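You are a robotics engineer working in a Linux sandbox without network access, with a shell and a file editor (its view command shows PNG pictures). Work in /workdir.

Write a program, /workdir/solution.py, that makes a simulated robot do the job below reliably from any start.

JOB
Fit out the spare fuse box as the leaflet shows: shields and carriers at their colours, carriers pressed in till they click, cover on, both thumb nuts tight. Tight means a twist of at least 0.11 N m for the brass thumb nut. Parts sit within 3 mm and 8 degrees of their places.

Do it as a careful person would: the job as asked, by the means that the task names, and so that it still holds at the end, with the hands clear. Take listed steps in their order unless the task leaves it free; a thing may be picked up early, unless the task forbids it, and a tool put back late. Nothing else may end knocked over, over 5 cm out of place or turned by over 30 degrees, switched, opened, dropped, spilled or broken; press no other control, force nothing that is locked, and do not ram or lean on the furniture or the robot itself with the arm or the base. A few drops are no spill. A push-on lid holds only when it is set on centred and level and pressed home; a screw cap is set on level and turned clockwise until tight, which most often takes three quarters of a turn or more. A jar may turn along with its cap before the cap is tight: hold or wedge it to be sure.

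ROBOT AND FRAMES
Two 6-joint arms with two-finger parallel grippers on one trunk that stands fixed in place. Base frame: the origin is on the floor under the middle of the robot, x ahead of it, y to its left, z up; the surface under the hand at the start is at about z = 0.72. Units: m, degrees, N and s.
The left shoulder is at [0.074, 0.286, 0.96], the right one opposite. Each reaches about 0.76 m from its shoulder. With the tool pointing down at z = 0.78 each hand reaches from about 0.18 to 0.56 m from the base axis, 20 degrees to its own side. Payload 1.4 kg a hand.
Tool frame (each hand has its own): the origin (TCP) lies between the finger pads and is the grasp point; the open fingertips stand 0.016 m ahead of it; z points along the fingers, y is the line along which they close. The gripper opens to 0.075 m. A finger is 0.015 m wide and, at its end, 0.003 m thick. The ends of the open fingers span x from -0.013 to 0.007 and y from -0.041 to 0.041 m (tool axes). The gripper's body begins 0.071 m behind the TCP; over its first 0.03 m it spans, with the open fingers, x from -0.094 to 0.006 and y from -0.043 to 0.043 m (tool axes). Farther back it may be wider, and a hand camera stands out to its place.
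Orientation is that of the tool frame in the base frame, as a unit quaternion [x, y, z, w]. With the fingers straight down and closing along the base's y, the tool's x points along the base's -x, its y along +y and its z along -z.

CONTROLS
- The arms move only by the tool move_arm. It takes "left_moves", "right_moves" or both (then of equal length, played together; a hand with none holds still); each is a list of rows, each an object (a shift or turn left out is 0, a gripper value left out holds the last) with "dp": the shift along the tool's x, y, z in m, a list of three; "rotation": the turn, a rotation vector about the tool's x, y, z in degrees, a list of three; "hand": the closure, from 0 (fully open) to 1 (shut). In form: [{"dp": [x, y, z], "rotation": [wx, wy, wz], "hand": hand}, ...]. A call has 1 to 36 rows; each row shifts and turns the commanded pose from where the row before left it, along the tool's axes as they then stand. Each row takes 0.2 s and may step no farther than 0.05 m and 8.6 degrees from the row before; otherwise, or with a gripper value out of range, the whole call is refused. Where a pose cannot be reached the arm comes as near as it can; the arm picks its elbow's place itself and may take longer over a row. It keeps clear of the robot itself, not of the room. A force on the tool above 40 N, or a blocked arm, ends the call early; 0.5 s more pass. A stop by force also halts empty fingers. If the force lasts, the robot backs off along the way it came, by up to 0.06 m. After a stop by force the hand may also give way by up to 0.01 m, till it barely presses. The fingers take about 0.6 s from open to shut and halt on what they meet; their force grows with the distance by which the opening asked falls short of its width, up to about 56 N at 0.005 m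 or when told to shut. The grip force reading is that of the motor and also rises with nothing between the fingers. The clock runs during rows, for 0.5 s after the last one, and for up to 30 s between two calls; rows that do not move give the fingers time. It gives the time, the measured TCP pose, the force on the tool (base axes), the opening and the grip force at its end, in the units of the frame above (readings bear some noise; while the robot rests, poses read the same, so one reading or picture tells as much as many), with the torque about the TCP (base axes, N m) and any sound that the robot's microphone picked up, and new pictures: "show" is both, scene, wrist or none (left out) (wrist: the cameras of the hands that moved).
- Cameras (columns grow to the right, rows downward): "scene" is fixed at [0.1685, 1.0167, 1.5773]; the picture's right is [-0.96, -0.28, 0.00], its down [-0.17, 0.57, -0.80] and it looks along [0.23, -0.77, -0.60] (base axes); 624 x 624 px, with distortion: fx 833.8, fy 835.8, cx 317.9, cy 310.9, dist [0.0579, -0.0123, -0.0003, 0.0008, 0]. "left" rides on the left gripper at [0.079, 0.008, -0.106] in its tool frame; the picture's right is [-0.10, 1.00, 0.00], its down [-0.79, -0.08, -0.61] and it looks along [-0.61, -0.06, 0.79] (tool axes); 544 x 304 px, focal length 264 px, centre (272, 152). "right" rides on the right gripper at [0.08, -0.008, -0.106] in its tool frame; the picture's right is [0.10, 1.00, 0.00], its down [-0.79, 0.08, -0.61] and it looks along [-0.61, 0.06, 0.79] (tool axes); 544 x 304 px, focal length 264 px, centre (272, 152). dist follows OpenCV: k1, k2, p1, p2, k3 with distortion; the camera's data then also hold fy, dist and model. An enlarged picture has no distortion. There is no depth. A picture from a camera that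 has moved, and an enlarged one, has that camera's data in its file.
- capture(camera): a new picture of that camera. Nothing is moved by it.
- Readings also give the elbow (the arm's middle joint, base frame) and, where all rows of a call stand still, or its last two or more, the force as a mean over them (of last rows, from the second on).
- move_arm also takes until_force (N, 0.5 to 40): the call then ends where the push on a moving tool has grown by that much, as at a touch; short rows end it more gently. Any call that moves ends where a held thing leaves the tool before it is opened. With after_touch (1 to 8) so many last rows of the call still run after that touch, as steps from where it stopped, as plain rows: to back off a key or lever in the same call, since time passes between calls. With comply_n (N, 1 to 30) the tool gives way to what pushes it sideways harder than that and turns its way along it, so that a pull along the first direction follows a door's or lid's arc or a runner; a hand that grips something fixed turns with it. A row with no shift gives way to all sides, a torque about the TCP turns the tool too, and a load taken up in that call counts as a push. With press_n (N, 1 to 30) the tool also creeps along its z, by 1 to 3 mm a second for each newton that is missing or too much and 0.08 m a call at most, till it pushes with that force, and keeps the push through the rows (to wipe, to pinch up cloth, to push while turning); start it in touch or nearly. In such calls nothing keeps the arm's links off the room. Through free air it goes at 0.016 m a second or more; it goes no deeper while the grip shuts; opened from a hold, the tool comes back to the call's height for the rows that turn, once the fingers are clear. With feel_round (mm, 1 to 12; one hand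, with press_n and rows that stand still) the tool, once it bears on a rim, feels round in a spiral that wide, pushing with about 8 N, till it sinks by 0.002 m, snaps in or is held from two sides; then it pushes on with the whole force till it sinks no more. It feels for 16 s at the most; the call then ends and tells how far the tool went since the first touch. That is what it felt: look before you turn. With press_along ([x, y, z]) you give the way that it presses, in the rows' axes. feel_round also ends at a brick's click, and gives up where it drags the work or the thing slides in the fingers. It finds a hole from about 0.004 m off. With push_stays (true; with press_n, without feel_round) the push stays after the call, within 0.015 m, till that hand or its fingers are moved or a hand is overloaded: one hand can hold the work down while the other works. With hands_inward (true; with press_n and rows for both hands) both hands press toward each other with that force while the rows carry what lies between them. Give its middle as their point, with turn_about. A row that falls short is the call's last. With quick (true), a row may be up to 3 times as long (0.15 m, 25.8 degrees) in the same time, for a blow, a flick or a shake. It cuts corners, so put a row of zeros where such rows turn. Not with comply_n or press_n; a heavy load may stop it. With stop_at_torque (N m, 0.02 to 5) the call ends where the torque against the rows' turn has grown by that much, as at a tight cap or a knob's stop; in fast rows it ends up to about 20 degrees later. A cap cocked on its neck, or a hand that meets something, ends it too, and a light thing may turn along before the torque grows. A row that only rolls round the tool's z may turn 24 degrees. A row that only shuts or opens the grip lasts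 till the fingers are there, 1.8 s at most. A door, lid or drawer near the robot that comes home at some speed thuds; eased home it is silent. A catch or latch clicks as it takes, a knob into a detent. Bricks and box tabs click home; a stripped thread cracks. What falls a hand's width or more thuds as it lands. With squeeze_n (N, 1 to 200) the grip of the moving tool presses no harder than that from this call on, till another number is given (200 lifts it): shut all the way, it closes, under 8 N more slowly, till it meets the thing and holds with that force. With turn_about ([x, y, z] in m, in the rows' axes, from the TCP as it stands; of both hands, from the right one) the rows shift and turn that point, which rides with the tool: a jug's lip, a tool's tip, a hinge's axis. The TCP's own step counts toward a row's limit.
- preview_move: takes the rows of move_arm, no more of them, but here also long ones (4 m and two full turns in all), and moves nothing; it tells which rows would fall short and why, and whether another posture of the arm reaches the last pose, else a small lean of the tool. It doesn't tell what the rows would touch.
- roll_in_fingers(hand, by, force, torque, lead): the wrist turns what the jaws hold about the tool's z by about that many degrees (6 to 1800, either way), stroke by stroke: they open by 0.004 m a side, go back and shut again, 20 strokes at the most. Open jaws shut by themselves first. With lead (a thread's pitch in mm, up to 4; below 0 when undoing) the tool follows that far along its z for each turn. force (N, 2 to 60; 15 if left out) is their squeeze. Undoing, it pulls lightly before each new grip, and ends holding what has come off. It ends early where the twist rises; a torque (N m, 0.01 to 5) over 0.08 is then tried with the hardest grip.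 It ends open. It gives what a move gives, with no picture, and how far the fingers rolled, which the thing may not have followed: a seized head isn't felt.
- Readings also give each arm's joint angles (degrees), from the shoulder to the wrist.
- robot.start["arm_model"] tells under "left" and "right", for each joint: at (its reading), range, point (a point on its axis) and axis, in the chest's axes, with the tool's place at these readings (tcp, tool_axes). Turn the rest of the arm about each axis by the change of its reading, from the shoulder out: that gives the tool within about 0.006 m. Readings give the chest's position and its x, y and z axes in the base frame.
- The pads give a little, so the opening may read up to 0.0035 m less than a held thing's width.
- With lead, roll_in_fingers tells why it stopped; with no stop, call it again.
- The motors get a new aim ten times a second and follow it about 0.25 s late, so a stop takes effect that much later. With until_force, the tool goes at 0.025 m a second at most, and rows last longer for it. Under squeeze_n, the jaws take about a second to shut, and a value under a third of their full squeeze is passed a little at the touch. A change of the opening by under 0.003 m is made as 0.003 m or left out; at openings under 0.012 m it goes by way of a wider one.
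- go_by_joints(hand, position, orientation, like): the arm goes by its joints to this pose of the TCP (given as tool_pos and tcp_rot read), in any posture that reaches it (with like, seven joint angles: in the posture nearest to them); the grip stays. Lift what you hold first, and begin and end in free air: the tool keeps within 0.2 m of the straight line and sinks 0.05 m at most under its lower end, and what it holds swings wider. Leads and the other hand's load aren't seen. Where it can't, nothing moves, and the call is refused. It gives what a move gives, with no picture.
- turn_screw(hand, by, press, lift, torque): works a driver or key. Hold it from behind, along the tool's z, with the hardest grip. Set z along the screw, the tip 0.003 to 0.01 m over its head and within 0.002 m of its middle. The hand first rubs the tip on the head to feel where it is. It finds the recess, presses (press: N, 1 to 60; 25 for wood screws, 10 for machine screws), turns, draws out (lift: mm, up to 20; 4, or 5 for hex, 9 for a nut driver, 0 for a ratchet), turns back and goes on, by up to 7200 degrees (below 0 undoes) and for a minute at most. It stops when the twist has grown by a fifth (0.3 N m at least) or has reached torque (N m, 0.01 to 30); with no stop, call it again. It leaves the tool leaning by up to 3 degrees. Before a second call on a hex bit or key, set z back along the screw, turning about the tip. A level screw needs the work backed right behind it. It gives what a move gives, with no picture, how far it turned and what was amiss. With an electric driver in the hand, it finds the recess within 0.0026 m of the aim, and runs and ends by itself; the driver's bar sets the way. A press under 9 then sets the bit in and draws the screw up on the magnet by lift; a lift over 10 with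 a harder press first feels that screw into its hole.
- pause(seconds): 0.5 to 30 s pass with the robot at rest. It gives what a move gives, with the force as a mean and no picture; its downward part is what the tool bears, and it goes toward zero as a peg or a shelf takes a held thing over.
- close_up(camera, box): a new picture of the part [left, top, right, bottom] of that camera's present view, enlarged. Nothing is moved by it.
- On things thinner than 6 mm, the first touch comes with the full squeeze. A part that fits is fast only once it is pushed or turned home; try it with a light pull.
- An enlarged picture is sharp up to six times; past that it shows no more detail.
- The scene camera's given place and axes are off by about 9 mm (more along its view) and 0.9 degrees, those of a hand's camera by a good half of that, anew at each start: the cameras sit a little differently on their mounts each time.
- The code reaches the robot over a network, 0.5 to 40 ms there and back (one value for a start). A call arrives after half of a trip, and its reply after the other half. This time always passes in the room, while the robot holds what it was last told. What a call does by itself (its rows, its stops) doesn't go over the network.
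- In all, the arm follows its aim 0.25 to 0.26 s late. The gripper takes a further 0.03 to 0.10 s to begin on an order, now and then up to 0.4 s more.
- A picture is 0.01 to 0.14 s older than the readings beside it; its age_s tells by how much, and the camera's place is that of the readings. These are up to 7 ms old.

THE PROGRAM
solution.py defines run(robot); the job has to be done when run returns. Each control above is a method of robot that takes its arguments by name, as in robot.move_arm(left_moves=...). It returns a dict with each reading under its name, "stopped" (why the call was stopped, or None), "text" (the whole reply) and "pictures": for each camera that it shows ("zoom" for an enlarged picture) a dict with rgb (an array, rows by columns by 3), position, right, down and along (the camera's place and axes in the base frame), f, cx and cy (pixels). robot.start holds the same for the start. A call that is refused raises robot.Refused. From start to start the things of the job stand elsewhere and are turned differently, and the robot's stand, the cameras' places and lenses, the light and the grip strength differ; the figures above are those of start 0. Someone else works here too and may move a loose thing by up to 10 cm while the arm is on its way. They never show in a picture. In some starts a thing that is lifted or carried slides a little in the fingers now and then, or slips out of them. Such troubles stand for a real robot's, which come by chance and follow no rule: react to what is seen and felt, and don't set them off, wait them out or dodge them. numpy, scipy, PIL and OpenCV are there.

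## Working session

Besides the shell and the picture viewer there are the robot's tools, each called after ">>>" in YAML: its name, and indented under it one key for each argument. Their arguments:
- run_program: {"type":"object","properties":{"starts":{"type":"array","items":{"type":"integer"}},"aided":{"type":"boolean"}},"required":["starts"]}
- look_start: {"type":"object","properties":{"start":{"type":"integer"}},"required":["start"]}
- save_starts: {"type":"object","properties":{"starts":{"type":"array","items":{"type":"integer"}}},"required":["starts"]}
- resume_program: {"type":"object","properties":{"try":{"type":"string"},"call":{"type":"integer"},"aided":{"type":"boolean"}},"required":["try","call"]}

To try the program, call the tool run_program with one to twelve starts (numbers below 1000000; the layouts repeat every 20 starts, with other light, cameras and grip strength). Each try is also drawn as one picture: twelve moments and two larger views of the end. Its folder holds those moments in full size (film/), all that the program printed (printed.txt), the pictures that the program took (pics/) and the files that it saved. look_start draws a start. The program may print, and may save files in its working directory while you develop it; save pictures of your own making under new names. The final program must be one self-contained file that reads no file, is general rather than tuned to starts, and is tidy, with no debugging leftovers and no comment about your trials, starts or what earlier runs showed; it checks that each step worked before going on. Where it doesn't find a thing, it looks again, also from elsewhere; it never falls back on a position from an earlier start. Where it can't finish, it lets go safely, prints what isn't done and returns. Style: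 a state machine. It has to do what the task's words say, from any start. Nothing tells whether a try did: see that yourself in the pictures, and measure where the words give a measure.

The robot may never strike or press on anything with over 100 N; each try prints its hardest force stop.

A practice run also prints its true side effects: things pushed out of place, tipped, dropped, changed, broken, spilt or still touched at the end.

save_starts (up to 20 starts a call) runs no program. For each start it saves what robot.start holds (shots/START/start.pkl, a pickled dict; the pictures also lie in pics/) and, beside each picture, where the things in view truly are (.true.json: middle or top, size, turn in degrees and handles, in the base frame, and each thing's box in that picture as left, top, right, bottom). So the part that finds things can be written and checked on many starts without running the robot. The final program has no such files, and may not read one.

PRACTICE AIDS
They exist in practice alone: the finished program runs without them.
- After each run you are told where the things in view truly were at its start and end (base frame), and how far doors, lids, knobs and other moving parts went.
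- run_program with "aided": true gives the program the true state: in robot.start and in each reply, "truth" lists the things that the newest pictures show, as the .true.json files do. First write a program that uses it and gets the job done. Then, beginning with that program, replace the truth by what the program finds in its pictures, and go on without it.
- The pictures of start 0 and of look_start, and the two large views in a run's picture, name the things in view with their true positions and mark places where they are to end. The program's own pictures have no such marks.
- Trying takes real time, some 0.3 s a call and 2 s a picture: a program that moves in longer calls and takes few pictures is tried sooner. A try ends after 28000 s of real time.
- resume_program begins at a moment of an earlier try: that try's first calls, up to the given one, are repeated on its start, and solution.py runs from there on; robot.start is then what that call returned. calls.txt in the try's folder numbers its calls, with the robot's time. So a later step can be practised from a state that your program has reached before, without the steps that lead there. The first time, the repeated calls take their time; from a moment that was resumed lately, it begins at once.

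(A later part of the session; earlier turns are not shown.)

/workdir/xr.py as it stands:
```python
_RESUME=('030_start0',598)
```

```bash
cd /workdir && ls && wc -l src/* && cat build.py rs.sh lg.sh devhooks.py x2.py
```

```text
__pycache__
ba.py
build.py
cams.pkl
dev.py
devhooks.py
dims.py
dims2.py
fing.py
fing2.py
fing3.py
kin.pkl
kin1.py
kin2.py
lagrows.pkl
lg.sh
lib0.py
mont.py
o1.txt
o2.txt
pics
rs.sh
runs
shots
show.py
solution.py
src
start0
t.py
t1.py
t_b.py
t_cols.py
t_find.py
t_h.py
t_lag.py
t_lag2.py
t_m.py
t_m2.py
t_mov.py
t_o.py
t_plan.py
t_rack.py
v
x1.py
x2.py
x3.py
xr.py
  108 src/a_geom.py
  120 src/b_edges.py
  144 src/c_view.py
  179 src/d_shapes.py
  335 src/e_arm.py
  240 src/f_find.py
   79 src/g_plan.py
  153 src/h_world.py
  227 src/i_skills.py
  150 src/j_job.py
 1735 total
import sys
from dev import source
s=source()
for f in sys.argv[1:]: s+='\n\n'+open(f).read()
compile(s,'solution.py','exec'); open('/workdir/solution.py','w').write(s)
#!/bin/bash
# rs.sh RUN CALL [extra files]: build for resuming
echo "_RESUME=('$1',$2)" > xr.py; r=$1; shift; shift; python3 build.py devhooks.py xr.py "$@"
#!/bin/bash
grep -v -e ' cal ' -e '^\[' -e '   see' -e '   base 0.[78]. 1' -e '   gap' -e '   off' -e '^#' runs/$1*/log.txt | awk '!/ held/ || !/held 0.[78]. \[ ?-?0\.[0-9 ]* +-?0\.[0-9 ]* +-?0\./' | cut -c1-${2:-170}


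import pickle as _pk, time as _time
np.set_printoptions(precision=2, suppress=True, linewidth=220)
_out = open('log.txt', 'w'); _LOG = []
def P(*a): print(*a, file=_out, flush=True)
_look = Arm.look
def _look2(self, around=None, zoom=2):
    v = _look(self, around, zoom); v.n = len(_LOG)
    _LOG.append(dict(side=self.side, pic=dict(rgb=v.rgb, f=v.f, cx=v.cx + .5, cy=v.cy + .5), camera=self.camera, mount=self.mount, gap=self.gap, q=self.q, zoom=around is not None, truth=self.reply.get('truth')))
    return v
Arm.look = _look2
_cal = Arm.calibrate
def _cal2(self, base, fit):
    e = untwist(inv(base) @ self.camera @ fit.T) / spread(1, 1); _cal(self, base, fit)
    if len(self.sightings) < 8 or np.abs(e[:3]).max() > 3: P(' cal', self.side[0], f'{fit.score:.2f}', 'innov', e, 'off', self.offsets, self.stand[:2] * 1000)
Arm.calibrate = _cal2
_MOV = []
_led = Arm.led
def _led2(self, path): self._p = np.array(path)[1:]; return _led(self, path)
Arm.led = _led2
_move = Arm.move
def _move2(self, *g, **k):
    q0, a0 = self.q.copy(), self.aim.copy(); _move(self, *g, **k)
    _MOV.append(dict(side=self.side, q0=q0, a0=a0, path=self._p, aim=self.aim.copy(), q=self.q.copy(), k=k, J=self.forward(self.q)[1]))
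Arm.move = _move2
def _dump(): _pk.dump(_LOG, open('log.pkl', 'wb')); _pk.dump(_MOV, open('mov.pkl', 'wb'))

class _Proxy:
    def __init__(self, robot, n): self._r, self.n, self.start, self.Refused = robot, n, robot.start, robot.Refused
    def __getattr__(self, k):
        f = getattr(self._r, k)
        def g(**kw):
            self.n += 1; return f(**kw)
        return g
def _pickler(f, robot):
    class K(_pk.Pickler):
        def persistent_id(self, o):
            if o is robot: return 'robot'
            if isinstance(o, Kind): return o.name.upper()
            if isinstance(o, type) and globals().get(o.__name__) is o: return o.__name__
    return K(f)
def _save(job):
    r = job.left.robot
    for a in job.arms: a.wide.blurs = {}
    job.__dict__.pop('prepare', None)
    with open(f'st{r.n}.pkl', 'wb') as f: _pickler(f, r).dump(job)
    P('@ call', r.n)
_choose = Job.choose
def choose(self): _save(self); return _choose(self)
Job.choose = choose
_RESUME = None
def run(robot):
    if _RESUME:
        r = _Proxy(robot, _RESUME[1])
        class U(_pk.Unpickler):
            def persistent_load(self, k): return r if k == 'robot' else globals()[k]
        job = U(open('/workdir/runs/%s/st%d.pkl' % _RESUME, 'rb')).load()
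        job.prepare = job.choose
    else:
        job = Job(_Proxy(robot, 0))
    try: _prep(job); job.run()
    finally: _dump()
def _prep(job): pass
def _prep(job):
    arm,world,place=job.arm,job.world,job.goal; part=arm.held
    cw=-np.sign(arm.forward(arm.q)[1][5,5]); P(cw,arm.q)
    def look():
        near=arm.look(apply(inv(arm.mount), (0, 0, 0.022))); world.see_base(arm,[arm.look(),near]); world.see_held(arm,near)
        P('  at',untwist(inv(world.base@place.seat)@arm.tool@arm.in_hand)/spread(1,1), 'in hand',arm.in_hand[:3,3]*1000)
    for k in range(22):
        if k: arm.grip(0,12)
        t=arm.roll(cw*70,2.5); P(k,'twist %.3f'%t,arm.reply['left_moment'],arm.gap,arm.reply['left_grasp_force'],arm.tool[:3,3]*1000)
        if k%3==0 or t>.2: look()
        if t>.2: break
        arm.grip(0.03); t=arm.roll(-cw*70); P('   back %.3f'%t,arm.tool[:3,3]*1000)
    for sq in (12,16,20):
        arm.grip(0.03); arm.roll(0); arm.grip(0,sq); t=arm.roll(cw*30,1); P(sq,'twist %.3f'%t,arm.reply['left_moment'],arm.reply['left_grasp_force']); look()
    let_go(arm,0.01)
    job.prepare=lambda:None
```

```bash
cd /workdir && cat src/a_geom.py src/e_arm.py
```

```text
import functools
import itertools

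import cv2
import numpy as np
from scipy.spatial import ConvexHull
from scipy.spatial.transform import Rotation

MM = 0.001
X, Y, Z = np.eye(3)


# ---------------------------------------------------------------- poses (4 x 4)

def rot(axis, degrees):
    return cv2.Rodrigues(np.asarray(axis, float) * np.radians(degrees))[0]


def rotvec(R):
    return Rotation.from_matrix(R).as_rotvec()


def pose(p=(0, 0, 0), R=None):
    T = np.eye(4)
    T[:3, 3] = p
    if R is not None:
        T[:3, :3] = R
    return T


def shift(x=0.0, y=0.0, z=0.0):
    return pose((x, y, z))


def turn(axis, degrees):
    return pose(R=rot(axis, degrees))


def inv(T):
    return pose(-T[:3, :3].T @ T[:3, 3], T[:3, :3].T)


def apply(T, P):
    return np.asarray(P) @ T[:3, :3].T + T[:3, 3]


def twist(d):
    """The pose for a small step: three shifts, then a rotation vector."""
    return pose(d[:3], cv2.Rodrigues(np.array(d[3:], float))[0])


def untwist(T):
    return np.r_[T[:3, 3], rotvec(T[:3, :3])]


def lever(offset):
    """Turns a twist about one point into the twist of a point so far from it."""
    L = np.eye(6)
    L[:3, 3:] = np.cross(offset, np.eye(3))
    return L


def spread(mm, degrees):
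    """Standard deviations of a twist."""
    return np.r_[np.ones(3) * mm * MM, np.radians(np.ones(3) * degrees)]


def yaw_of(T):
    return np.degrees(np.arctan2(T[1, 0] - T[0, 1], T[0, 0] + T[1, 1]))


def tilt_of(T):
    return np.degrees(np.arccos(np.clip(T[2, 2], -1, 1)))


def flat(x, y, z, yaw):
    return pose((x, y, z), rot(Z, yaw))


def wrap(degrees, period=360):
    return (degrees + period / 2) % period - period / 2


def levelled(T, z=None):
    return flat(T[0, 3], T[1, 3], T[2, 3] if z is None else z, yaw_of(T))


def square(R):
    """The rotation nearest to a matrix of rounded axes."""
    return Rotation.from_matrix(R).as_matrix()


def norm(v):
    return np.linalg.norm(v, axis=-1)


def unit(v):
    return v / (norm(v)[..., None] + 1e-12)


def corners(lo, hi):
    return np.array(list(itertools.product(*zip(lo, hi))), float)


def dots(a, b):
    return np.einsum('ij,ij->i', a, b)




# ---------------------------------------------------------------- the arms

JOINTS = [0, 1, 3, 4, 5, 6]             # among the seven readings
ELBOW, ROLL = 2, 5
STIFFNESS = np.radians([80, 80, 80, 10, 10, 10])        # N m a degree
DOWN = np.diag([-1.0, 1, -1])
CLEAR = 0.81            # the hands and their loads travel at this height, over the studs


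class Setback(Exception):
    """A step did not go as meant; the job takes stock and tries again."""


def hand_pose(p, yaw=0.0, lean=0.0):
    """Fingers down, the camera on the robot's side at yaw 0; the hand leans to the camera's side."""
    return pose(p, rot(Z, yaw) @ rot(Y, -lean) @ DOWN)


class Chain:
    """An arm's joints, as the robot's own model gives them."""

    def __init__(self, start, side):
        model = start['arm_model'][side]
        chest = pose(start['chest position'], square(np.array(start['chest axes']).T))
        self.zero = np.array(model['at'])[JOINTS]
        self.low, self.high = np.array(model['range'])[JOINTS].T
        self.points = apply(chest, np.array(model['point'])[JOINTS])
        self.axes = unit(np.array(model['axis'])[JOINTS] @ chest[:3, :3].T)
        self.tool = chest @ pose(model['tcp'], square(np.array(model['tool_axes']).T))

    def forward(self, q):
        """The tool's pose, and its shift and turn for a degree of each joint."""
        T, axes, points = np.eye(4), [], []
        for axis, point, angle in zip(self.axes, self.points, q - self.zero):
            axes.append(T[:3, :3] @ axis)
            points.append(apply(T, point))
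            R = rot(axis, angle)
            T = T @ pose(point - R @ point, R)
        T = T @ self.tool
        return T, np.radians(np.c_[np.cross(axes, T[:3, 3] - np.array(points)), axes].T)

    def inverse(self, goal, q):
        for _ in range(40):
            T, J = self.forward(q)
            miss = np.r_[goal[:3, 3] - T[:3, 3], rotvec(goal[:3, :3] @ T[:3, :3].T)]
            if np.abs(miss).max() < 2e-6:
                return q
            step = np.linalg.solve(J.T @ J + 1e-10 * np.eye(6), J.T @ miss)
            q = q + step * min(1, 25 / np.abs(step).max())
            q[ELBOW] = max(q[ELBOW], 18)
        return None

    def room(self, q):
        """Degrees to the nearest limit; a nearly straight elbow counts as one."""
        return min((q - self.low).min(), (self.high - q).min(), (q[ELBOW] - 24) / 2)


class Lag:
    """How many degrees the joints come to rest short of their aims, learnt by a Kalman filter.

    It learns each joint's friction and sag, and by what twist the robot's aim differs from ours.
    """

    FRICTION = np.array([0.33, 0.34, 0.56, 0.7, 0.58, 0.58])
    LOAD = np.array([0, 140, 80, 0, 0, 0])
    NOISE = np.array([0.12, 0.2, 0.28, 0.25, 0.15, 0.16])
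    DRIFT = np.array([0.04, 0.08, 0.12, 0.12, 0.04, 0.04])

    def __init__(self, chain):
        self.chain, self.x = chain, np.zeros(18)
        self.cov = np.diag(np.r_[[0.08] * 6, [0.15] * 6, [0] * 6] ** 2)

    def forget_aim(self):
        self.x[12:], self.cov[12:], self.cov[:, 12:] = 0, 0, 0
        self.cov[12:, 12:] = np.diag(spread(0.7, 0.1) ** 2)

    def model(self, q, way):
        T, J = self.chain.forward(q)
        H = np.c_[np.diag(way), np.eye(6), np.linalg.solve(J, lever(T[:3, 3] - (0.4, 0, 0.85)))]
        return way * (self.FRICTION - self.LOAD * J[2]) + H @ self.x, H

    def learn(self, path, aim, q):
        """Take in where the joints came to rest at the end of a path through free air."""
        way = np.sign(path[-1] - path[-2])
        steady = np.cumprod(way * np.diff(path, axis=0)[::-1] >= 0, axis=0)
        run = (way * steady * np.diff(path, axis=0)[::-1]).sum(0)
        lag, H = self.model(q, way)
        miss = aim - q - lag
        self.cov[6:12, 6:12] += np.diag(self.DRIFT ** 2) * (min(np.ptp(path, axis=0).max() / 30, 1) + 0.02)
        k = run > 0.3
        doubt = H[k] @ self.cov @ H[k].T + np.diag(self.NOISE[k] ** 2)
        if k.any() and miss[k] @ np.linalg.solve(doubt, miss[k]) < 60:
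            gain = self.cov @ H[k].T @ np.linalg.inv(doubt)
            self.x, self.cov = self.x + gain @ miss[k], self.cov - gain @ H[k] @ self.cov


class Arm:
    """One arm with its hand and camera. Poses are true ones, as far as the camera has taught.

    The joints are springs with friction, so each is aimed past its goal by its lag, and is
    aimed at where it stands when it is to stay.
    """

    def __init__(self, robot, side):
        self.robot, self.side, self.sign = robot, side, 1 if side == 'left' else -1
        self.chain = Chain(robot.start, side)
        self.stand, self.offsets, self.lag = np.zeros(3), np.zeros(6), Lag(self.chain)
        self.sightings, self.wide = [], View(robot.start['pictures'][side])
        self.held, self.in_hand = None, None        # a part, and its pose in the tool's frame
        self.clicked = False
        self.read(robot.start)
        self.lose_step()
        picture = robot.start['pictures'][side]
        axes = np.array([picture[k] for k in ('right', 'down', 'along')]).T
        self.mount = inv(self.tool) @ pose(picture['position'], square(axes))
        self.finger_mount, self.mount_cov = self.mount, np.diag(spread(4, 0.4) ** 2)

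    # -- where it is

    def read(self, reply):
        self.reply = reply
        q = np.array(reply[self.side + '_joint angles'])[JOINTS]
        T, J = self.chain.forward(q)
        J, miss = J[:3], np.array(reply[self.side + '_tool_pos']) - T[:3, 3]
        self.q = q + J.T @ np.linalg.solve(J @ J.T + 1e-6 * np.eye(3), miss)
        self.gap = reply[self.side + '_finger_gap']
        self.clicked |= any(line.startswith('heard') and 'snap' in line for line in reply['text'].splitlines())
        self.force = np.array(reply.get(self.side + '_mean force', reply[self.side + '_wrist_force']))

    def forward(self, q):
        T, J = self.chain.forward(q + self.offsets)
        return pose(self.stand) @ T, J

    def inverse(self, T, near=None):
        """The readings at which the tool is at T, or None."""
        if near is None:
            out = T[:3, 3] - self.chain.points[0]
            heading = np.degrees(np.arctan2(out[1], out[0]))
            roll = wrap(heading - yaw_of(T @ pose(R=DOWN)))
            near = np.array([-self.sign * heading, 45, 70, 55, 90, -self.sign * roll])
        q = self.chain.inverse(pose(-self.stand) @ T, near + self.offsets)
        return None if q is None else q - self.offsets

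    def room(self, *poses):
        """The least joint room at these tool poses; below 0 if one is out of reach."""
        qs = (self.inverse(T) for T in poses)
        return min(-9 if q is None else self.chain.room(q) for q in qs)

    @property
    def tool(self):
        return self.forward(self.q)[0]

    @property
    def camera(self):
        return self.tool @ self.mount

    # -- moving

    def send(self, aims, rest=0, **options):
        """Aim the joints at each of these angles in turn, then wait `rest` rows.

        The robot rounds each row, so what is rounded off is made up for in the next one.
        """
        rows = []
        for aim in aims:
            whole = untwist(inv(self.aimed) @ self.chain.forward(aim)[0])
            n = int(max(norm(whole[:3]) / 0.04, np.degrees(norm(whole[3:])) / 7)) + 1
            for q in np.linspace(self.aim, aim, n + 1)[1:]:
                step = untwist(inv(self.aimed) @ self.chain.forward(q)[0])
                dp, rotation = step[:3].round(4), np.degrees(step[3:]).round(2)
                rows.append({'dp': dp.tolist(), 'rotation': rotation.tolist()})
                self.aimed = self.aimed @ twist(np.r_[dp, np.radians(rotation)])
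            self.aim = np.array(aim)
        rows += [{}] * rest
        for k in range(0, len(rows), 36):
            self.play(rows[k:k + 36], **options)

    def lose_step(self):
        """The robot has changed its aim; till it is known again, take it to be where the tool is."""
        self.aim, self.aimed, self.in_step = self.q.copy(), self.chain.forward(self.q)[0], False

    def play(self, rows, **options):
        self.read(self.robot.move_arm(**{self.side + '_moves': rows}, **options))
        if self.reply['stopped']:
            self.lose_step()
            raise Setback(self.reply['stopped'])

    def led(self, path):
        """The aims that draw the joints along a path against their friction."""
        stays = np.abs(path - self.q).max(0) < 0.1
        way, aims = np.zeros(6), []
        for q, step in zip(path[1:], np.diff(path, axis=0)):
            way = np.where(stays | (np.abs(step) < 0.01), way, np.sign(step))
            if not aims:
                aims.append(self.q + self.lag.model(self.q, 0.8 * way)[0])
            aims.append(np.where(stays, self.q, q) + self.lag.model(q, way)[0])
        return aims

    def path_to(self, goal, pace, start):
        """Joint angles along a straight line to a tool pose, `pace` m apart."""
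        here = self.forward(start)[0]
        close = norm(untwist(inv(here) @ goal)[3:]) < 0.5
        end = self.inverse(goal, start if close else None)
        if end is None or self.chain.room(end) < 1.5:
            raise Setback(f'the {self.side} hand does not reach there')
        n = int(max(norm(goal[:3, 3] - here[:3, 3]), np.abs(end - start).max() * 0.005) / pace) + 1
        path = []
        for s in np.arange(1, n + 1) / n:
            q = start + s * (end - start)
            T = pose(here[:3, 3] + s * (goal - here)[:3, 3], self.forward(q)[0][:3, :3])
            on_line = self.inverse(T, q)
            path.append(q if on_line is None or self.chain.room(on_line) < 1.5 else on_line)
        return path

    def move(self, *goals, pace=0.025, rest=3, free=True):
        """Go straight to each tool pose in turn; `free` if nothing is touched on the way."""
        path = [self.q]
        for goal in goals:
            path += self.path_to(goal, pace, path[-1])
        path = np.array(path)
        self.send(self.led(path), rest)
        if free and rest:
            self.lag.learn(path, self.aim, self.q)

    def rise(self, by, **options):
        self.move(shift(z=by) @ self.tool, **options)

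    def travel(self, goal):
        """Go up, over and down to a tool pose."""
        ends = [T.copy() for T in (self.tool, goal)]
        points = hand_points(round(self.gap / MM))
        if self.held:
            points = np.r_[points, apply(self.in_hand, self.held.kind.shape.P)]
        for T in ends:
            T[2, 3] += max(0, CLEAR - apply(T, points)[:, 2].min())
        far = np.abs(untwist(inv(self.tool) @ goal) / spread(60, 15)).max() > 1
        self.move(*ends[:2 * far], goal, pace=0.03, rest=4)

    def park(self):
        self.travel(hand_pose((0.3, self.sign * 0.44, 0.95)))

    def hover(self, place):
        """Bring the held part to a pose in free air."""
        self.move(place @ inv(self.in_hand), pace=0.012)

    def lead(self, *places, pace=0.002, rest=2):
        """Lead the held part through these poses; the soft joints give way where it touches."""
        self.move(*(T @ inv(self.in_hand) for T in places), pace=pace, rest=rest, free=False)

    def bend(self, newtons, point, q):
        """How far past `q` the joints are aimed so that a point of the tool presses straight down."""
        T, J = self.forward(q)
        rate = J[2] + np.cross(J[3:].T, T[:3, :3] @ point)[:, 2]
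        return self.lag.model(q, np.zeros(6))[0] - newtons * np.degrees(rate) / STIFFNESS

    def push(self, newtons, point, since):
        self.send(np.linspace(self.aim, self.q + self.bend(newtons, point, since), 5)[1:], rest=3)

    def roll(self, angle, newtons=0):
        """Turn the last joint alone to a reading, pressing meanwhile; the twist that it ends with."""
        q, way = self.q.copy(), np.sign(angle - self.q[ROLL])
        end = np.r_[q[:ROLL], angle]
        pressing, still = (self.bend(n, np.zeros(3), q) for n in (newtons, 0))
        self.send([q + pressing, end + pressing, end + still], rest=4)
        return way * (self.aim - self.q)[ROLL] * STIFFNESS[ROLL]

    def get_in_step(self):
        """In free air, make the robot's own aim known again, after a call that has changed it."""
        self.lose_step()
        self.read(self.robot.go_by_joints(
            hand=self.side, position=self.aimed[:3, 3].tolist(), like=np.insert(self.q, 2, 0).tolist(),
            orientation=Rotation.from_matrix(self.aimed[:3, :3]).as_quat().tolist()))
        self.in_step = not self.reply['stopped']
        self.lag.forget_aim()

    def grip(self, gap, squeeze=None):
        """Open the fingers to a gap; at 0 they shut on what is there."""
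        options = {} if squeeze is None else {'squeeze_n': squeeze}
        self.play([{'hand': float(np.clip(1 - gap / OPEN, 0, 1))}, {}, {}], **options)

    # -- seeing

    def look(self, around=None, zoom=2):
        """A picture, or an enlarged one around a point in the camera's frame."""
        if around is None:
            return View(self.robot.capture(camera=self.side)['pictures'][self.side])
        size = np.array([self.wide.width, self.wide.height])
        part = size // 16 * round(16 / zoom)
        corner = np.clip(self.wide.project(np.asarray(around)) - part / 2, 0, size - part).astype(int)
        box = np.r_[corner, corner + part].tolist()
        return View(self.robot.close_up(camera=self.side, box=box)['pictures']['zoom'])

    def hiders(self):
        """The hand's own parts in the camera's frame."""
        return [s.moved(inv(self.mount), 0.5 * MM) for s in hand_solids(self.gap)]

    def find_fingers(self):
        """Learn how the camera sits on the hand from the outline of the open fingers."""
        guess, shape = inv(self.mount), fingers_shape(self.gap)
        view = self.look(apply(guess, (0.006, 0, -0.015)), 2)
        ray = unit(apply(guess, FINGERTIP))
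        fits = [Fit([view], shape, guess, spread(4, 0.4), search=12, start=pose(ray * k * MM) @ guess)
                for k in range(-14, 15, 2)]
        best = max(fits, key=lambda fit: fit.score)
        if best.score < 0.55:
            return False
        self.mount = self.finger_mount = inv(best.T)
        self.mount_cov = best.cov + np.diag(spread(0.3, 0.25) ** 2)
        return True

    def calibrate(self, base, fit):
        """Learn the joints' errors from one more sight of the base, which stands at `base`."""
        seen = base @ inv(fit.T)
        carry = np.kron(np.eye(2), base[:3, :3]) @ lever(inv(fit.T)[:3, 3])
        cov = 4 * carry @ fit.cov @ carry.T + np.diag(spread(0.7, 0.15) ** 2)
        self.sightings.append((self.q, seen, np.linalg.inv(cov)))
        prior = np.zeros((14, 14))
        prior[:8, :8] = np.diag(np.array([0.02, 0.02, 3, 1, 1, 3, 2, 3]) ** -2.0)
        prior[8:, 8:] = np.linalg.inv(self.mount_cov)
        x = np.r_[self.stand[:2], self.offsets, untwist(self.mount @ inv(self.finger_mount))]
        for _ in range(3):
            H, g = prior.copy(), -prior @ x
            for q, seen, weight in self.sightings:
                tool, joints = self.forward(q)
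                camera = tool @ self.mount
                carry = lever((camera - tool)[:3, 3])
                J = np.c_[np.eye(6)[:, :2], carry @ joints, carry @ np.kron(np.eye(2), tool[:3, :3])]
                miss = np.r_[(seen - camera)[:3, 3], rotvec(seen[:3, :3] @ camera[:3, :3].T)]
                trust = 1 / (1 + miss @ weight @ miss / 30) if len(self.sightings) > 5 else 1
                H, g = H + trust * J.T @ weight @ J, g + trust * J.T @ weight @ miss
            x = x + np.linalg.solve(H, g)
            self.stand, self.offsets = np.r_[x[:2], 0], x[2:8]
            self.mount = twist(x[8:]) @ self.finger_mount
```

```bash
cd /workdir && cat src/h_world.py src/i_skills.py src/j_job.py
```

```text
# ---------------------------------------------------------------- what is where

def viewing_pose(arm, point, distance, yaw=0.0, lean=0.0):
    """A tool pose whose camera shows a point above the fingertips; it leans more if it must."""
    for more in range(0, 45, 5):
        R = hand_pose((0, 0, 0), yaw, lean + more)[:3, :3]
        sight = arm.mount[:3, :3] @ unit(np.array([0, -0.25, 1]))
        T = pose(point - R @ (arm.mount[:3, 3] + distance * sight), R)
        T[2, 3] = max(T[2, 3], CLEAR + 0.04)
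        if arm.room(T) > 6:
            return T
    return None


class World:
    """The base, the racks and the parts, as the hand cameras last showed them."""

    def __init__(self):
        self.base, self.racks, self.parts = None, [], []

    def solids(self, *without):
        """Everything known to be in the hands' way."""
        return ([s.moved(self.base) for s in (*BASE_SOLIDS, LEAFLET)]
                + [RACK_SOLID.moved(T) for T in self.racks]
                + [p.solid() for p in self.parts if p not in without])

    def hiders(self, arm, *without):
        """What may hide an edge from this arm's camera, in the camera's frame."""
        back = inv(arm.camera)
        if arm.held is not None:
            arm.held.T = arm.tool @ arm.in_hand
        return arm.hiders() + [p.solid(0.0003).moved(back) for p in self.parts
                               if p not in without and norm(p.middle - arm.tool[:3, 3]) < 0.2]

    def over_base(self, point):
        return BASE_SOLIDS[0].depth(apply(inv(self.base), point) * (1, 1, 0) - 0.01 * Z)[0] > 0

    def look_around(self, arm):
        """Enter the loose parts that the camera shows from where it is."""
        view = arm.look()
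        for new in find_parts(view, arm.camera, arm.hiders()):
            same = [p for p in self.parts if norm(p.middle - new.middle) < 0.018]
            if self.over_base(new.middle) or any(p.place or p is arm.held for p in same):
                continue
            if same and str(same[0]) == str(new) and same[0].lying == new.lying:
                same[0].T, same[0].score = new.T, max(new.score, same[0].score)
            elif not same or new.score > same[0].score - 0.05:
                self.parts = [p for p in self.parts if p not in same] + [new]

    def survey(self, arm, point, distance=0.28, yaw=0.0):
        T = viewing_pose(arm, np.array([*point[:2], TRAY]), distance, yaw)
        if T is not None:
            arm.travel(T)
            self.look_around(arm)

    def see_again(self, arm, part, search):
        """Measure a resting part anew from where the hand is; False if it isn't there."""
        guess, hiders = inv(arm.camera) @ part.T, self.hiders(arm, part)
        view = arm.look() if part.kind is COVER else arm.look(apply(inv(arm.camera), part.middle))
        doubt = resting_doubt(part.kind, part.T)
        if self.over_base(part.middle) and part.kind is not NUT:
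            doubt = spread(4, 5)
        if search < 5:
            doubt[:3] = 1.5 * MM
        fit = Fit([view], part.kind.shape, guess, doubt, hiders, 3.5 if search > 4 else 2.5, search)
        P('   see', part, f'{fit.score:.2f}', untwist(inv(guess) @ fit.T) / spread(1, 1))
        if convincing(fit):
            part.T = arm.camera @ fit.T
        return convincing(fit)

    def see_held(self, arm, view):
        """Measure how the held part sits in the fingers."""
        part, guess = arm.held, inv(arm.mount) @ arm.in_hand
        across = np.abs(arm.in_hand[1, :3]) > 0.7
        doubt = np.r_[np.where(across, 0.7 * MM, 3 * MM), np.radians(np.where(across, 5, 1))]
        fit = Fit([view], part.kind.shape, guess, doubt, arm.hiders())
        P('   held', f'{fit.score:.2f}', untwist(inv(guess) @ fit.T) / spread(1, 1))
        if fit.score < 0.6 or fit.count < 25:
            raise Setback(f'the {part} is not seen in the fingers')
        arm.in_hand = arm.mount @ fit.T

    def base_guesses(self, arm, view, shape, hiders):
        guess = inv(arm.camera) @ self.base
        yield Fit([view], shape, guess, spread(6, 0.3), hiders, reach=6, tags=('label', 'plate')).T
        yield guess
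        found = find_base(view, arm.camera, arm.hiders(), spread(15, 2))
        if found is not None:
            yield found.T

    def see_base(self, arm, views):
        """Measure the base anew, from pictures taken where the hand is; the first is the whole view."""
        cover = [p for p in self.parts if p.kind is COVER and p.place and p.place.done]
        shape, hiders, fits = COVERED if cover else BASE, self.hiders(arm, *cover), []
        for guess in self.base_guesses(arm, views[0], shape, hiders):
            fits.append(Fit(views, shape, guess, spread(6, 1), hiders, reach=3))
            if fits[-1].score > 0.76:
                break
        fit = max(fits, key=lambda f: f.score)
        P('   base', f'{fit.score:.2f}', len(fits), fit.count, untwist(inv(self.base) @ arm.camera @ fit.T) / spread(1, 1))
        if fit.score < 0.5:
            raise Setback('the base is not clearly seen')
        moved = arm.camera @ fit.T @ inv(self.base)
        for part in self.parts:
            if part is not arm.held and self.over_base(part.middle):
                part.T = moved @ part.T
        self.base = arm.camera @ fit.T

    def sits(self, arm, part, seat, view):
        """Whether a part shows in its seat: held to the seat's level it fits as well as left free."""
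        guess, hiders = inv(arm.camera) @ self.base @ seat, self.hiders(arm, part)
        level = Fit([view], part.kind.shape, guess, np.r_[spread(2, 0)[:2], 1e-4, 0.003, 0.003, 0.03], hiders, 2.5)
        free = Fit([view], part.kind.shape, guess, spread(4, 5), hiders, 3.5, 4)
        P('  sits', part, f'{level.score:.2f} {free.score:.2f}', *(untwist(inv(guess) @ f.T) / spread(1, 1) for f in (level, free)))
        return (level.score > max(0.6, free.score - 0.1) and norm((level.T - guess)[:3, 3]) < (0.0018 if part.kind is SHIELD else 0.0027)
                and tilt_of(inv(guess) @ free.T) < 4)

    def measure(self, arm, seat):
        """The held part's pose in the frame of a seat on the base, from new pictures."""
        near = arm.look(apply(inv(arm.mount), (0, 0, 0.022)))
        self.see_held(arm, near)
        self.see_base(arm, [arm.look(), near])
        return inv(self.base @ seat) @ arm.tool @ arm.in_hand


def learn_hand(arm):
    for x, y, yaw in ((0.4, 0.36, 0), (0.42, 0.22, 20), (0.4, 0.42, -30), (0.36, 0.3, 50)):
        arm.move(hand_pose((x, arm.sign * y, 0.9), arm.sign * yaw, 10), pace=0.035)
        if arm.find_fingers():
            return
    raise Setback(f'the {arm.side} camera does not show its fingers well')


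def learn_arm(arm, world):
    """Look at the base from several postures, to learn how far the readings are off."""
    views = ((0, 0.27, 0, 5), (0.05, 0.2, 0, 25), (-0.03, 0.22, -55, 5), (0.08, 0.22, -15, -5),
             (0.08, 0.22, 40, 15), (0, 0.2, -30, 30), (0.03, 0.3, 15, 15), (-0.05, 0.3, -10, 20))
    for along, distance, yaw, lean in views:
        middle = shift(0.45, 0.05, PLATE) if world.base is None else world.base
        T = viewing_pose(arm, apply(middle, (-0.02, arm.sign * along, 0)), distance, arm.sign * yaw, lean)
        if T is None:
            continue
        arm.move(T, pace=0.035, rest=5)
        fit = find_base(arm.look(), arm.camera, arm.hiders(), spread(15, 4))
        if fit is not None:
            if world.base is None:
                world.base = levelled(arm.camera @ fit.T, PLATE)
            arm.calibrate(world.base, fit)
        if len(arm.sightings) >= 6:
            break
    if len(arm.sightings) < 3:
        raise Setback('the base is not to be seen')


# ---------------------------------------------------------------- handling

def take(arm, world, part, grip):
    """Come down on a part by sight, shut the fingers on it and lift it; False if it has moved."""
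    planned = part.T
    arm.travel(shift(z=0.05) @ part.T @ grip.T)
    arm.grip(grip.width + SPARE)
    for tries in range(7):
        if not world.see_again(arm, part, 4 if tries else 14):
            world.parts.remove(part)
            arm.rise(0.05 * (tries > 0))
            world.look_around(arm)
            return False
        if np.abs(untwist(inv(planned) @ part.T) / spread(14, 12)).max() > 1:
            return False
        goal = part.T @ grip.T
        along, across, up = (turn(Z, -yaw_of(goal @ pose(R=DOWN))) @ (arm.tool - goal))[:3, 3] / MM
        P('   off', np.array([along, across, up]))
        fine = np.array([1.8 if part.kind is NUT else 3, 3.5, 0.18 * grip.depth / MM])
        if (np.abs([along, across, up]) < fine * (1 + 0.12 * tries)).all():
            break
        above = up > grip.depth / MM and (up > 25 or max(abs(along), abs(across)) > 3.5)
        arm.move(shift(z=above * (grip.depth + 0.006)) @ goal, pace=0.012)
    else:
        raise Setback(f'the fingers do not get down to the {part}')
    arm.grip(0, 25 if part.kind is SHIELD else 45)
    P('   gap', arm.gap, grip.width, arm.reply[arm.side + '_grasp_force'])
    if abs(arm.gap - grip.width + 0.001) > 0.003:
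        arm.grip(grip.width + SPARE)
        raise Setback(f'the fingers missed the {part}')
    arm.held, arm.in_hand, arm.clicked = part, inv(arm.tool) @ part.T, False
    arm.in_hand[1, 3] = inv(grip.T)[1, 3]
    arm.rise(0.035, pace=0.008, free=False)
    world.see_held(arm, arm.look(None if part.kind is COVER else apply(inv(arm.mount), (0, 0, 0.022))))
    return True


def let_go(arm, spare=LET_GO):
    arm.held.T, arm.held = arm.tool @ arm.in_hand, None
    arm.grip(arm.gap + 0.001 + spare)
    arm.rise(0.04, pace=0.012, free=False)


class Place:
    """Where a part belongs on the base, and the part that is there."""

    def __init__(self, kind, colour, y, z, way=None):
        self.kind, self.colour, self.way, self.seat = kind, colour, way, shift(0, y * MM, z * MM)
        self.on_stud, self.done = abs(y) == STUD, False

    def __str__(self):
        return f'{self.colour} {self.kind.name}' + (f' in way {self.way + 1}' if self.way is not None else '')

    def entries(self, base):
        """For each side that the hand may tilt to, the part's poses on its way in."""
        S = base @ self.seat
        if self.kind is SHIELD:
            return {side: [S @ tilted_shield(side, 0, 1)] for side in (1, -1)}
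        if self.kind is CARRIER:
            return {side: [S @ tilted_carrier(side, 0, 4, 0), S] for side in (1, -1)}
        return {0: [S]}


def tilted_shield(side, inward, height):
    """A shield's pose over its seat, with its near corner low: so many mm inward and up."""
    corner = np.array([-24, side * 12, 0]) * MM
    return pose(corner + np.array([inward, -side * inward, height]) * MM,
                rot(Y, -4.5) @ rot(X, -side * 9)) @ pose(-corner)


def tilted_carrier(side, along, across, height):
    """A carrier's pose over its seat, with its blades' low corners so many mm from the slots' middle."""
    return pose(np.array([along, side * across, height]) * MM,
                rot(X, -side * 12)) @ shift(0, -side * 0.00375, 0.018)


def set_shield(arm, world, place, side):
    """Put the shield's low corner into its pocket, slide it into the pocket's corner and let go."""
    corner, pushes = np.array([-24, side * 12, 0]) * MM, 0
    arm.travel(world.base @ place.seat @ tilted_shield(side, 3, 26) @ inv(arm.in_hand))
    for _ in range(10):
        E = world.measure(arm, place.seat)
        x, y, z = (apply(E, corner) - corner) * (1, -side, 1) / MM
        P('  corner', np.array([x, y, z]), np.degrees(rotvec(E[:3, :3])))
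        S = world.base @ place.seat
        if z > 13 or z > 3 and min(x, y) < 0.7:
            arm.hover(S @ tilted_shield(side, 3, 9))
        elif z > 3:
            arm.lead(*[S @ tilted_shield(side, 3, height) for height in (6, -1) if height < z])
        elif max(x, y) > 0.4 and pushes < 3:
            pushes += 1
            arm.lead(S @ tilted_shield(side, -2 - pushes, -0.5))
        else:
            return let_go(arm)
    raise Setback(f'the {arm.held} does not go into its pocket')


def set_carrier(arm, world, place, side):
    """Sweep the blades' low corners into the shield's slots, then set the carrier upright."""
    way, step = 1, 'hover'
    arm.travel(world.base @ place.seat @ tilted_carrier(side, -4.5, 1, 20) @ inv(arm.in_hand))
    for _ in range(16):
        E = world.measure(arm, place.seat)
        x, y, z = apply(E, (0, side * 0.00375, -0.018)) * (way, side, 1) / MM
        P('  blade', step, np.array([x, y, z]), np.degrees(rotvec(E[:3, :3])))
        S = world.base @ place.seat
        tilted = lambda along, across, height: S @ tilted_carrier(side, way * along, across, height)
        if step == 'upright':
            if z < -3.5:
                return
            way, step = -way, 'hover'
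            arm.rise(0.008, free=False)
        if step == 'hover':
            if z > 9 or not -9 < x < -1.5:
                arm.hover(tilted(-4.5, 1, 5))
            else:
                arm.lead(tilted(min(x, -4), 1, -2.5), tilted(5, 1, -3), pace=0.0015)
                step = 'sweep'
        elif x > 3.3 and z > -1.5:
            way = -way
            arm.lead(tilted(5, 1, -3), pace=0.0015)
        else:
            arm.lead(tilted(0, 6.5, -5), S @ shift(z=0.009), S @ shift(z=0.006), pace=0.003)
            step = 'upright'
    raise Setback(f'the {arm.held} does not go into its shield')


def press_carrier(arm):
    """Press harder and harder till the carrier clicks, then ease off."""
    since = arm.q
    for newtons in (5, 9, 13, 17, 21, 25, 29, 32, 34, 34, 34):
        arm.push(newtons, arm.in_hand[:3, 3], since)
        P('  push', newtons, arm.force, 'snap' * arm.clicked)
        if arm.clicked:
            break
    for share in (0.5, 0):
        arm.push(share * newtons, arm.in_hand[:3, 3], since)


def slides(miss, tries):
    """Two points of a line through the goal and past it, a little aside after the first tries."""
    way = unit(-miss) if norm(miss) > 1.5 else rot(Z, 70 * tries)[:2, 0]
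    aside = np.array([-way[1], way[0]]) * (0, 0, 1.6, -1.6)[tries % 4]
    return aside, aside + way * min(4 + tries / 2, 6)


def raster(arm, point, length, pitch):
    """The ends of strokes over a point, in mm: along the arm's reach, and creeping across it."""
    out = unit((point - arm.chain.points[0])[:2])
    across = np.array([-out[1], out[0]])
    lines = (0, 0, -1, -2, -3, -2, -1, 0, 1, 2, 3, 4, 3, 2, 1, 0, -1, -2, -3, -4, -5)
    return [np.zeros(2)] + [out * length * (-1) ** k + across * pitch * n for k, n in enumerate(lines)]


def cover_pose(first, second):
    """The cover's pose with its holes so many mm off their places; the first is by the switch."""
    a, b = (np.add(off, (0, y, 41)) * MM for off, y in ((first, -STUD), (second, STUD)))
    y = unit(b - a)
    x = unit(np.cross(y, Z))
    return pose(a, np.c_[x, y, np.cross(x, y)]) @ shift(0, STUD * MM, -0.041)


def set_cover(arm, world):
    """Lower the cover round the studs, slide one hole onto its stud and then the other.

    The cover hides the base, so it is the cover's sinking that tells when a stud is through.
    """
    def lead(first, second, pace):
        arm.lead(world.base @ cover_pose(first, second), pace=pace)
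        E = inv(world.base) @ arm.tool @ arm.in_hand
        P('  holes', np.array(first), np.array(second), *[apply(E, (0, y * MM, 0.041)) / MM - (0, y, 41) for y in (-STUD, STUD)])
        return [apply(E, (0, y * MM, 0))[2] / MM for y in (-STUD, STUD)]

    arm.travel(world.base @ shift(z=0.062) @ inv(arm.in_hand))
    world.see_held(arm, arm.look())
    arm.hover(world.base @ shift(z=0.055))
    for heights in ((40, 40), (24, 30), (15, 24)):
        if max(np.subtract(lead(heights[0] * Z, heights[1] * Z, 0.005), heights)) > 6:
            raise Setback('the cover meets something on its way down')
    world.see_held(arm, arm.look())
    for x, y in raster(arm, world.base[:3, 3], 7, 1.5):
        if lead((x, y, 3), (x, y, 15), 0.0015)[0] < 8:
            break
    else:
        raise Setback('the cover does not find the first stud')
    for x in (0, 6, -6, 9, -9, 12, -12):
        if max(lead((0, 0, 1), (x, 0, 3), 0.0015)) < 8:
            break
    else:
        raise Setback('the cover does not find the second stud')
    for x in (0, 2, -2):
        if max(lead((x, 0, -5), (x, 0, -5), 0.003)) < 2:
            break
    let_go(arm)


def set_down(arm, world, place):
    """Stand the held part on a level face of the fuse box."""
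    arm.travel(world.base @ place.seat @ shift(z=0.012) @ inv(arm.in_hand))
    for _ in range(4):
        height = world.measure(arm, place.seat)[2, 3]
        P('  height', height / MM)
        if height < 0.0025:
            break
        arm.lead(world.base @ place.seat @ shift(z=-0.002), pace=0.004)
    let_go(arm)


def set_nut(arm, world, place):
    """Slide the nut's hole onto the stud's tip."""
    arm.travel(world.base @ place.seat @ shift(z=0.022) @ inv(arm.in_hand))
    tries = 0
    for _ in range(8):
        E = world.measure(arm, place.seat)
        *miss, z = E[:3, 3] / MM
        P('  nut', E[:3, 3] / MM, np.degrees(rotvec(E[:3, :3])), arm.force)
        S = world.base @ place.seat
        at = lambda p, height: S @ pose(np.r_[p, height] * MM)
        if z > 17:
            arm.hover(at((0, 0), 13))
        elif z > 11:
            arm.lead(at((0, 0), 4))
        else:
            arm.lead(*[at(p, 4) for p in slides(np.array(miss), tries)], pace=0.001)
            tries += 1


# ---------------------------------------------------------------- the job

class Job:
    """The state machine: each state is a method that returns the next one."""

    def __init__(self, robot):
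        self.arms = self.left, self.right = Arm(robot, 'left'), Arm(robot, 'right')
        self.world = World()
        self.places = [Place(SHIELD, WAYS[way], way_y(way), 0, way) for way in (0, 1, 2, 5, 4, 3)]
        self.places += [Place(CARRIER, WAYS[way], way_y(way), 12, way) for way in (5, 4, 3, 2, 1, 0)]
        self.places += [Place(COVER, 'cream', 0, 0)]
        self.places += [Place(NUT, 'brass', side * STUD, 41) for side in (1, -1)]
        self.arm = self.part = self.place = self.plan = None
        self.setbacks = self.searches = 0

    def run(self):
        state = self.prepare
        while state:
            try:
                P('#', state.__name__, self.arms[0].reply['time'])
                state = state()
            except Setback as trouble:
                print(f'{state.__name__}: {trouble}')
                P('!!', trouble)
                self.setbacks += 1
                state = self.recover if self.setbacks < 3 else None

    def use(self, arm):
        """Make way for an arm."""
        if self.arm not in (None, arm):
            self.arm.park()
        self.arm = arm
        return arm

    def prepare(self):
        for arm in self.arms:
            arm.get_in_step()
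            arm.park()
        for arm in (self.right, self.left):
            learn_hand(self.use(arm))
            learn_arm(arm, self.world)
            for x in (-0.09, 0.07):
                self.world.survey(arm, self.world.base[:3, 3] + (x, arm.sign * 0.31 - 0.025, 0))
        return self.choose

    def choose(self):
        """Pick the next place in the leaflet's order, a part for it, and an arm and a grip."""
        world = self.world
        self.place = next((place for place in self.places if not place.done), None)
        if self.place is None:
            return self.finish
        parts = [p for p in world.parts if (p.kind, p.colour) == (self.place.kind, self.place.colour)
                 and not (p.place and p.place.done)]
        if not parts:
            return self.search
        parts.sort(key=lambda p: not world.over_base(p.middle))
        if world.over_base(parts[0].middle):
            parts = parts[:1]
        plans = [Plan(arm, part, self.place.entries(world.base), world.solids(part), self.place.on_stud)
                 for part in parts for arm in self.arms]
        self.plan, self.goal = min(plans, key=lambda plan: plan.cost), self.place
        if self.plan.cost > 3.5:
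            self.choose_relay(parts)
        if self.plan.cost == np.inf:
            raise Setback(f'no arm can bring a part for the {self.place}')
        self.part = self.plan.part
        P('==', self.part, '->', self.goal, self.plan.arm.side, round(self.plan.cost, 1), self.plan.grip.yaw, self.plan.grip.lean, self.plan.side)
        return self.pick

    def choose_relay(self, parts):
        """Leave the part in a free way or on the cover, from where it is taken on with a new grip."""
        world, place, best = self.world, self.place, self.plan.cost
        stops = [p for p in self.places if p.kind is place.kind and not p.done and p is not place]
        if place.kind is NUT:
            stops = [Place(NUT, 'brass', y, 41) for y in (-70, 70)]
        for stop, part in itertools.product(stops, parts):
            if world.over_base(part.middle):
                continue
            solids, left_there = world.solids(part), Part(part.kind, part.colour, world.base @ stop.seat)
            onward = min(Plan(arm, left_there, place.entries(world.base), solids, place.on_stud).cost
                         for arm in self.arms)
            for arm in self.arms:
                plan = Plan(arm, part, stop.entries(world.base), solids)
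                if plan.cost + 1 + onward / 2 < best:
                    best, self.plan, self.goal = plan.cost + 1 + onward / 2, plan, stop

    def search(self):
        raise Setback(f'no part is seen for the {self.place}')

    def pick(self):
        arm, plan = self.use(self.plan.arm), self.plan
        if self.part.kind is COVER:
            arm.travel(self.world.base @ shift(z=0.02) @ plan.spin @ plan.grip.T)
            self.world.see_base(arm, [arm.look()])
        self.part.misses.append((arm.side, plan.grip.yaw))
        taken = take(arm, self.world, self.part, plan.grip)
        self.part.misses, self.part.place = [], None
        if not taken:
            return self.choose
        arm.in_hand = arm.in_hand @ inv(plan.spin)
        return self.fit

    def fit(self):
        arm, world, goal = self.arm, self.world, self.goal
        if goal.kind is SHIELD:
            set_shield(arm, world, goal, self.plan.side)
        elif goal.kind is CARRIER:
            set_carrier(arm, world, goal, self.plan.side)
            if goal is self.place:
                press_carrier(arm)
                if not arm.clicked and world.measure(arm, goal.seat)[2, 3] > 0.003:
                    raise Setback(f'the {goal} does not click')
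            let_go(arm)
        elif goal.kind is COVER:
            set_cover(arm, world)
        elif goal.on_stud:
            set_nut(arm, world, goal)
            return None
        else:
            set_down(arm, world, goal)
        return self.check

    def check(self):
        """Look whether the part sits where it should."""
        arm, world, part = self.arm, self.world, self.part
        part.place = self.goal
        views = [arm.look()] + [arm.look(apply(inv(arm.camera), part.middle))] * (part.kind is not COVER)
        world.see_base(arm, views)
        if (world.sits(arm, part, self.goal.seat, views[-1]) or part.kind is CARRIER) and self.goal is self.place:
            part.T, self.place.done = world.base @ self.goal.seat, True
        elif not world.see_again(arm, part, 4):
            world.parts.remove(part)
            raise Setback(f'the {part} is not where it was left')
        return self.choose

    def recover(self):
        arm = self.arm
        if arm.held:
            return None
        arm.rise(0.05, free=False)
        return self.choose

    def finish(self):
        self.arm.park()


def run(robot):
    Job(robot).run()
```

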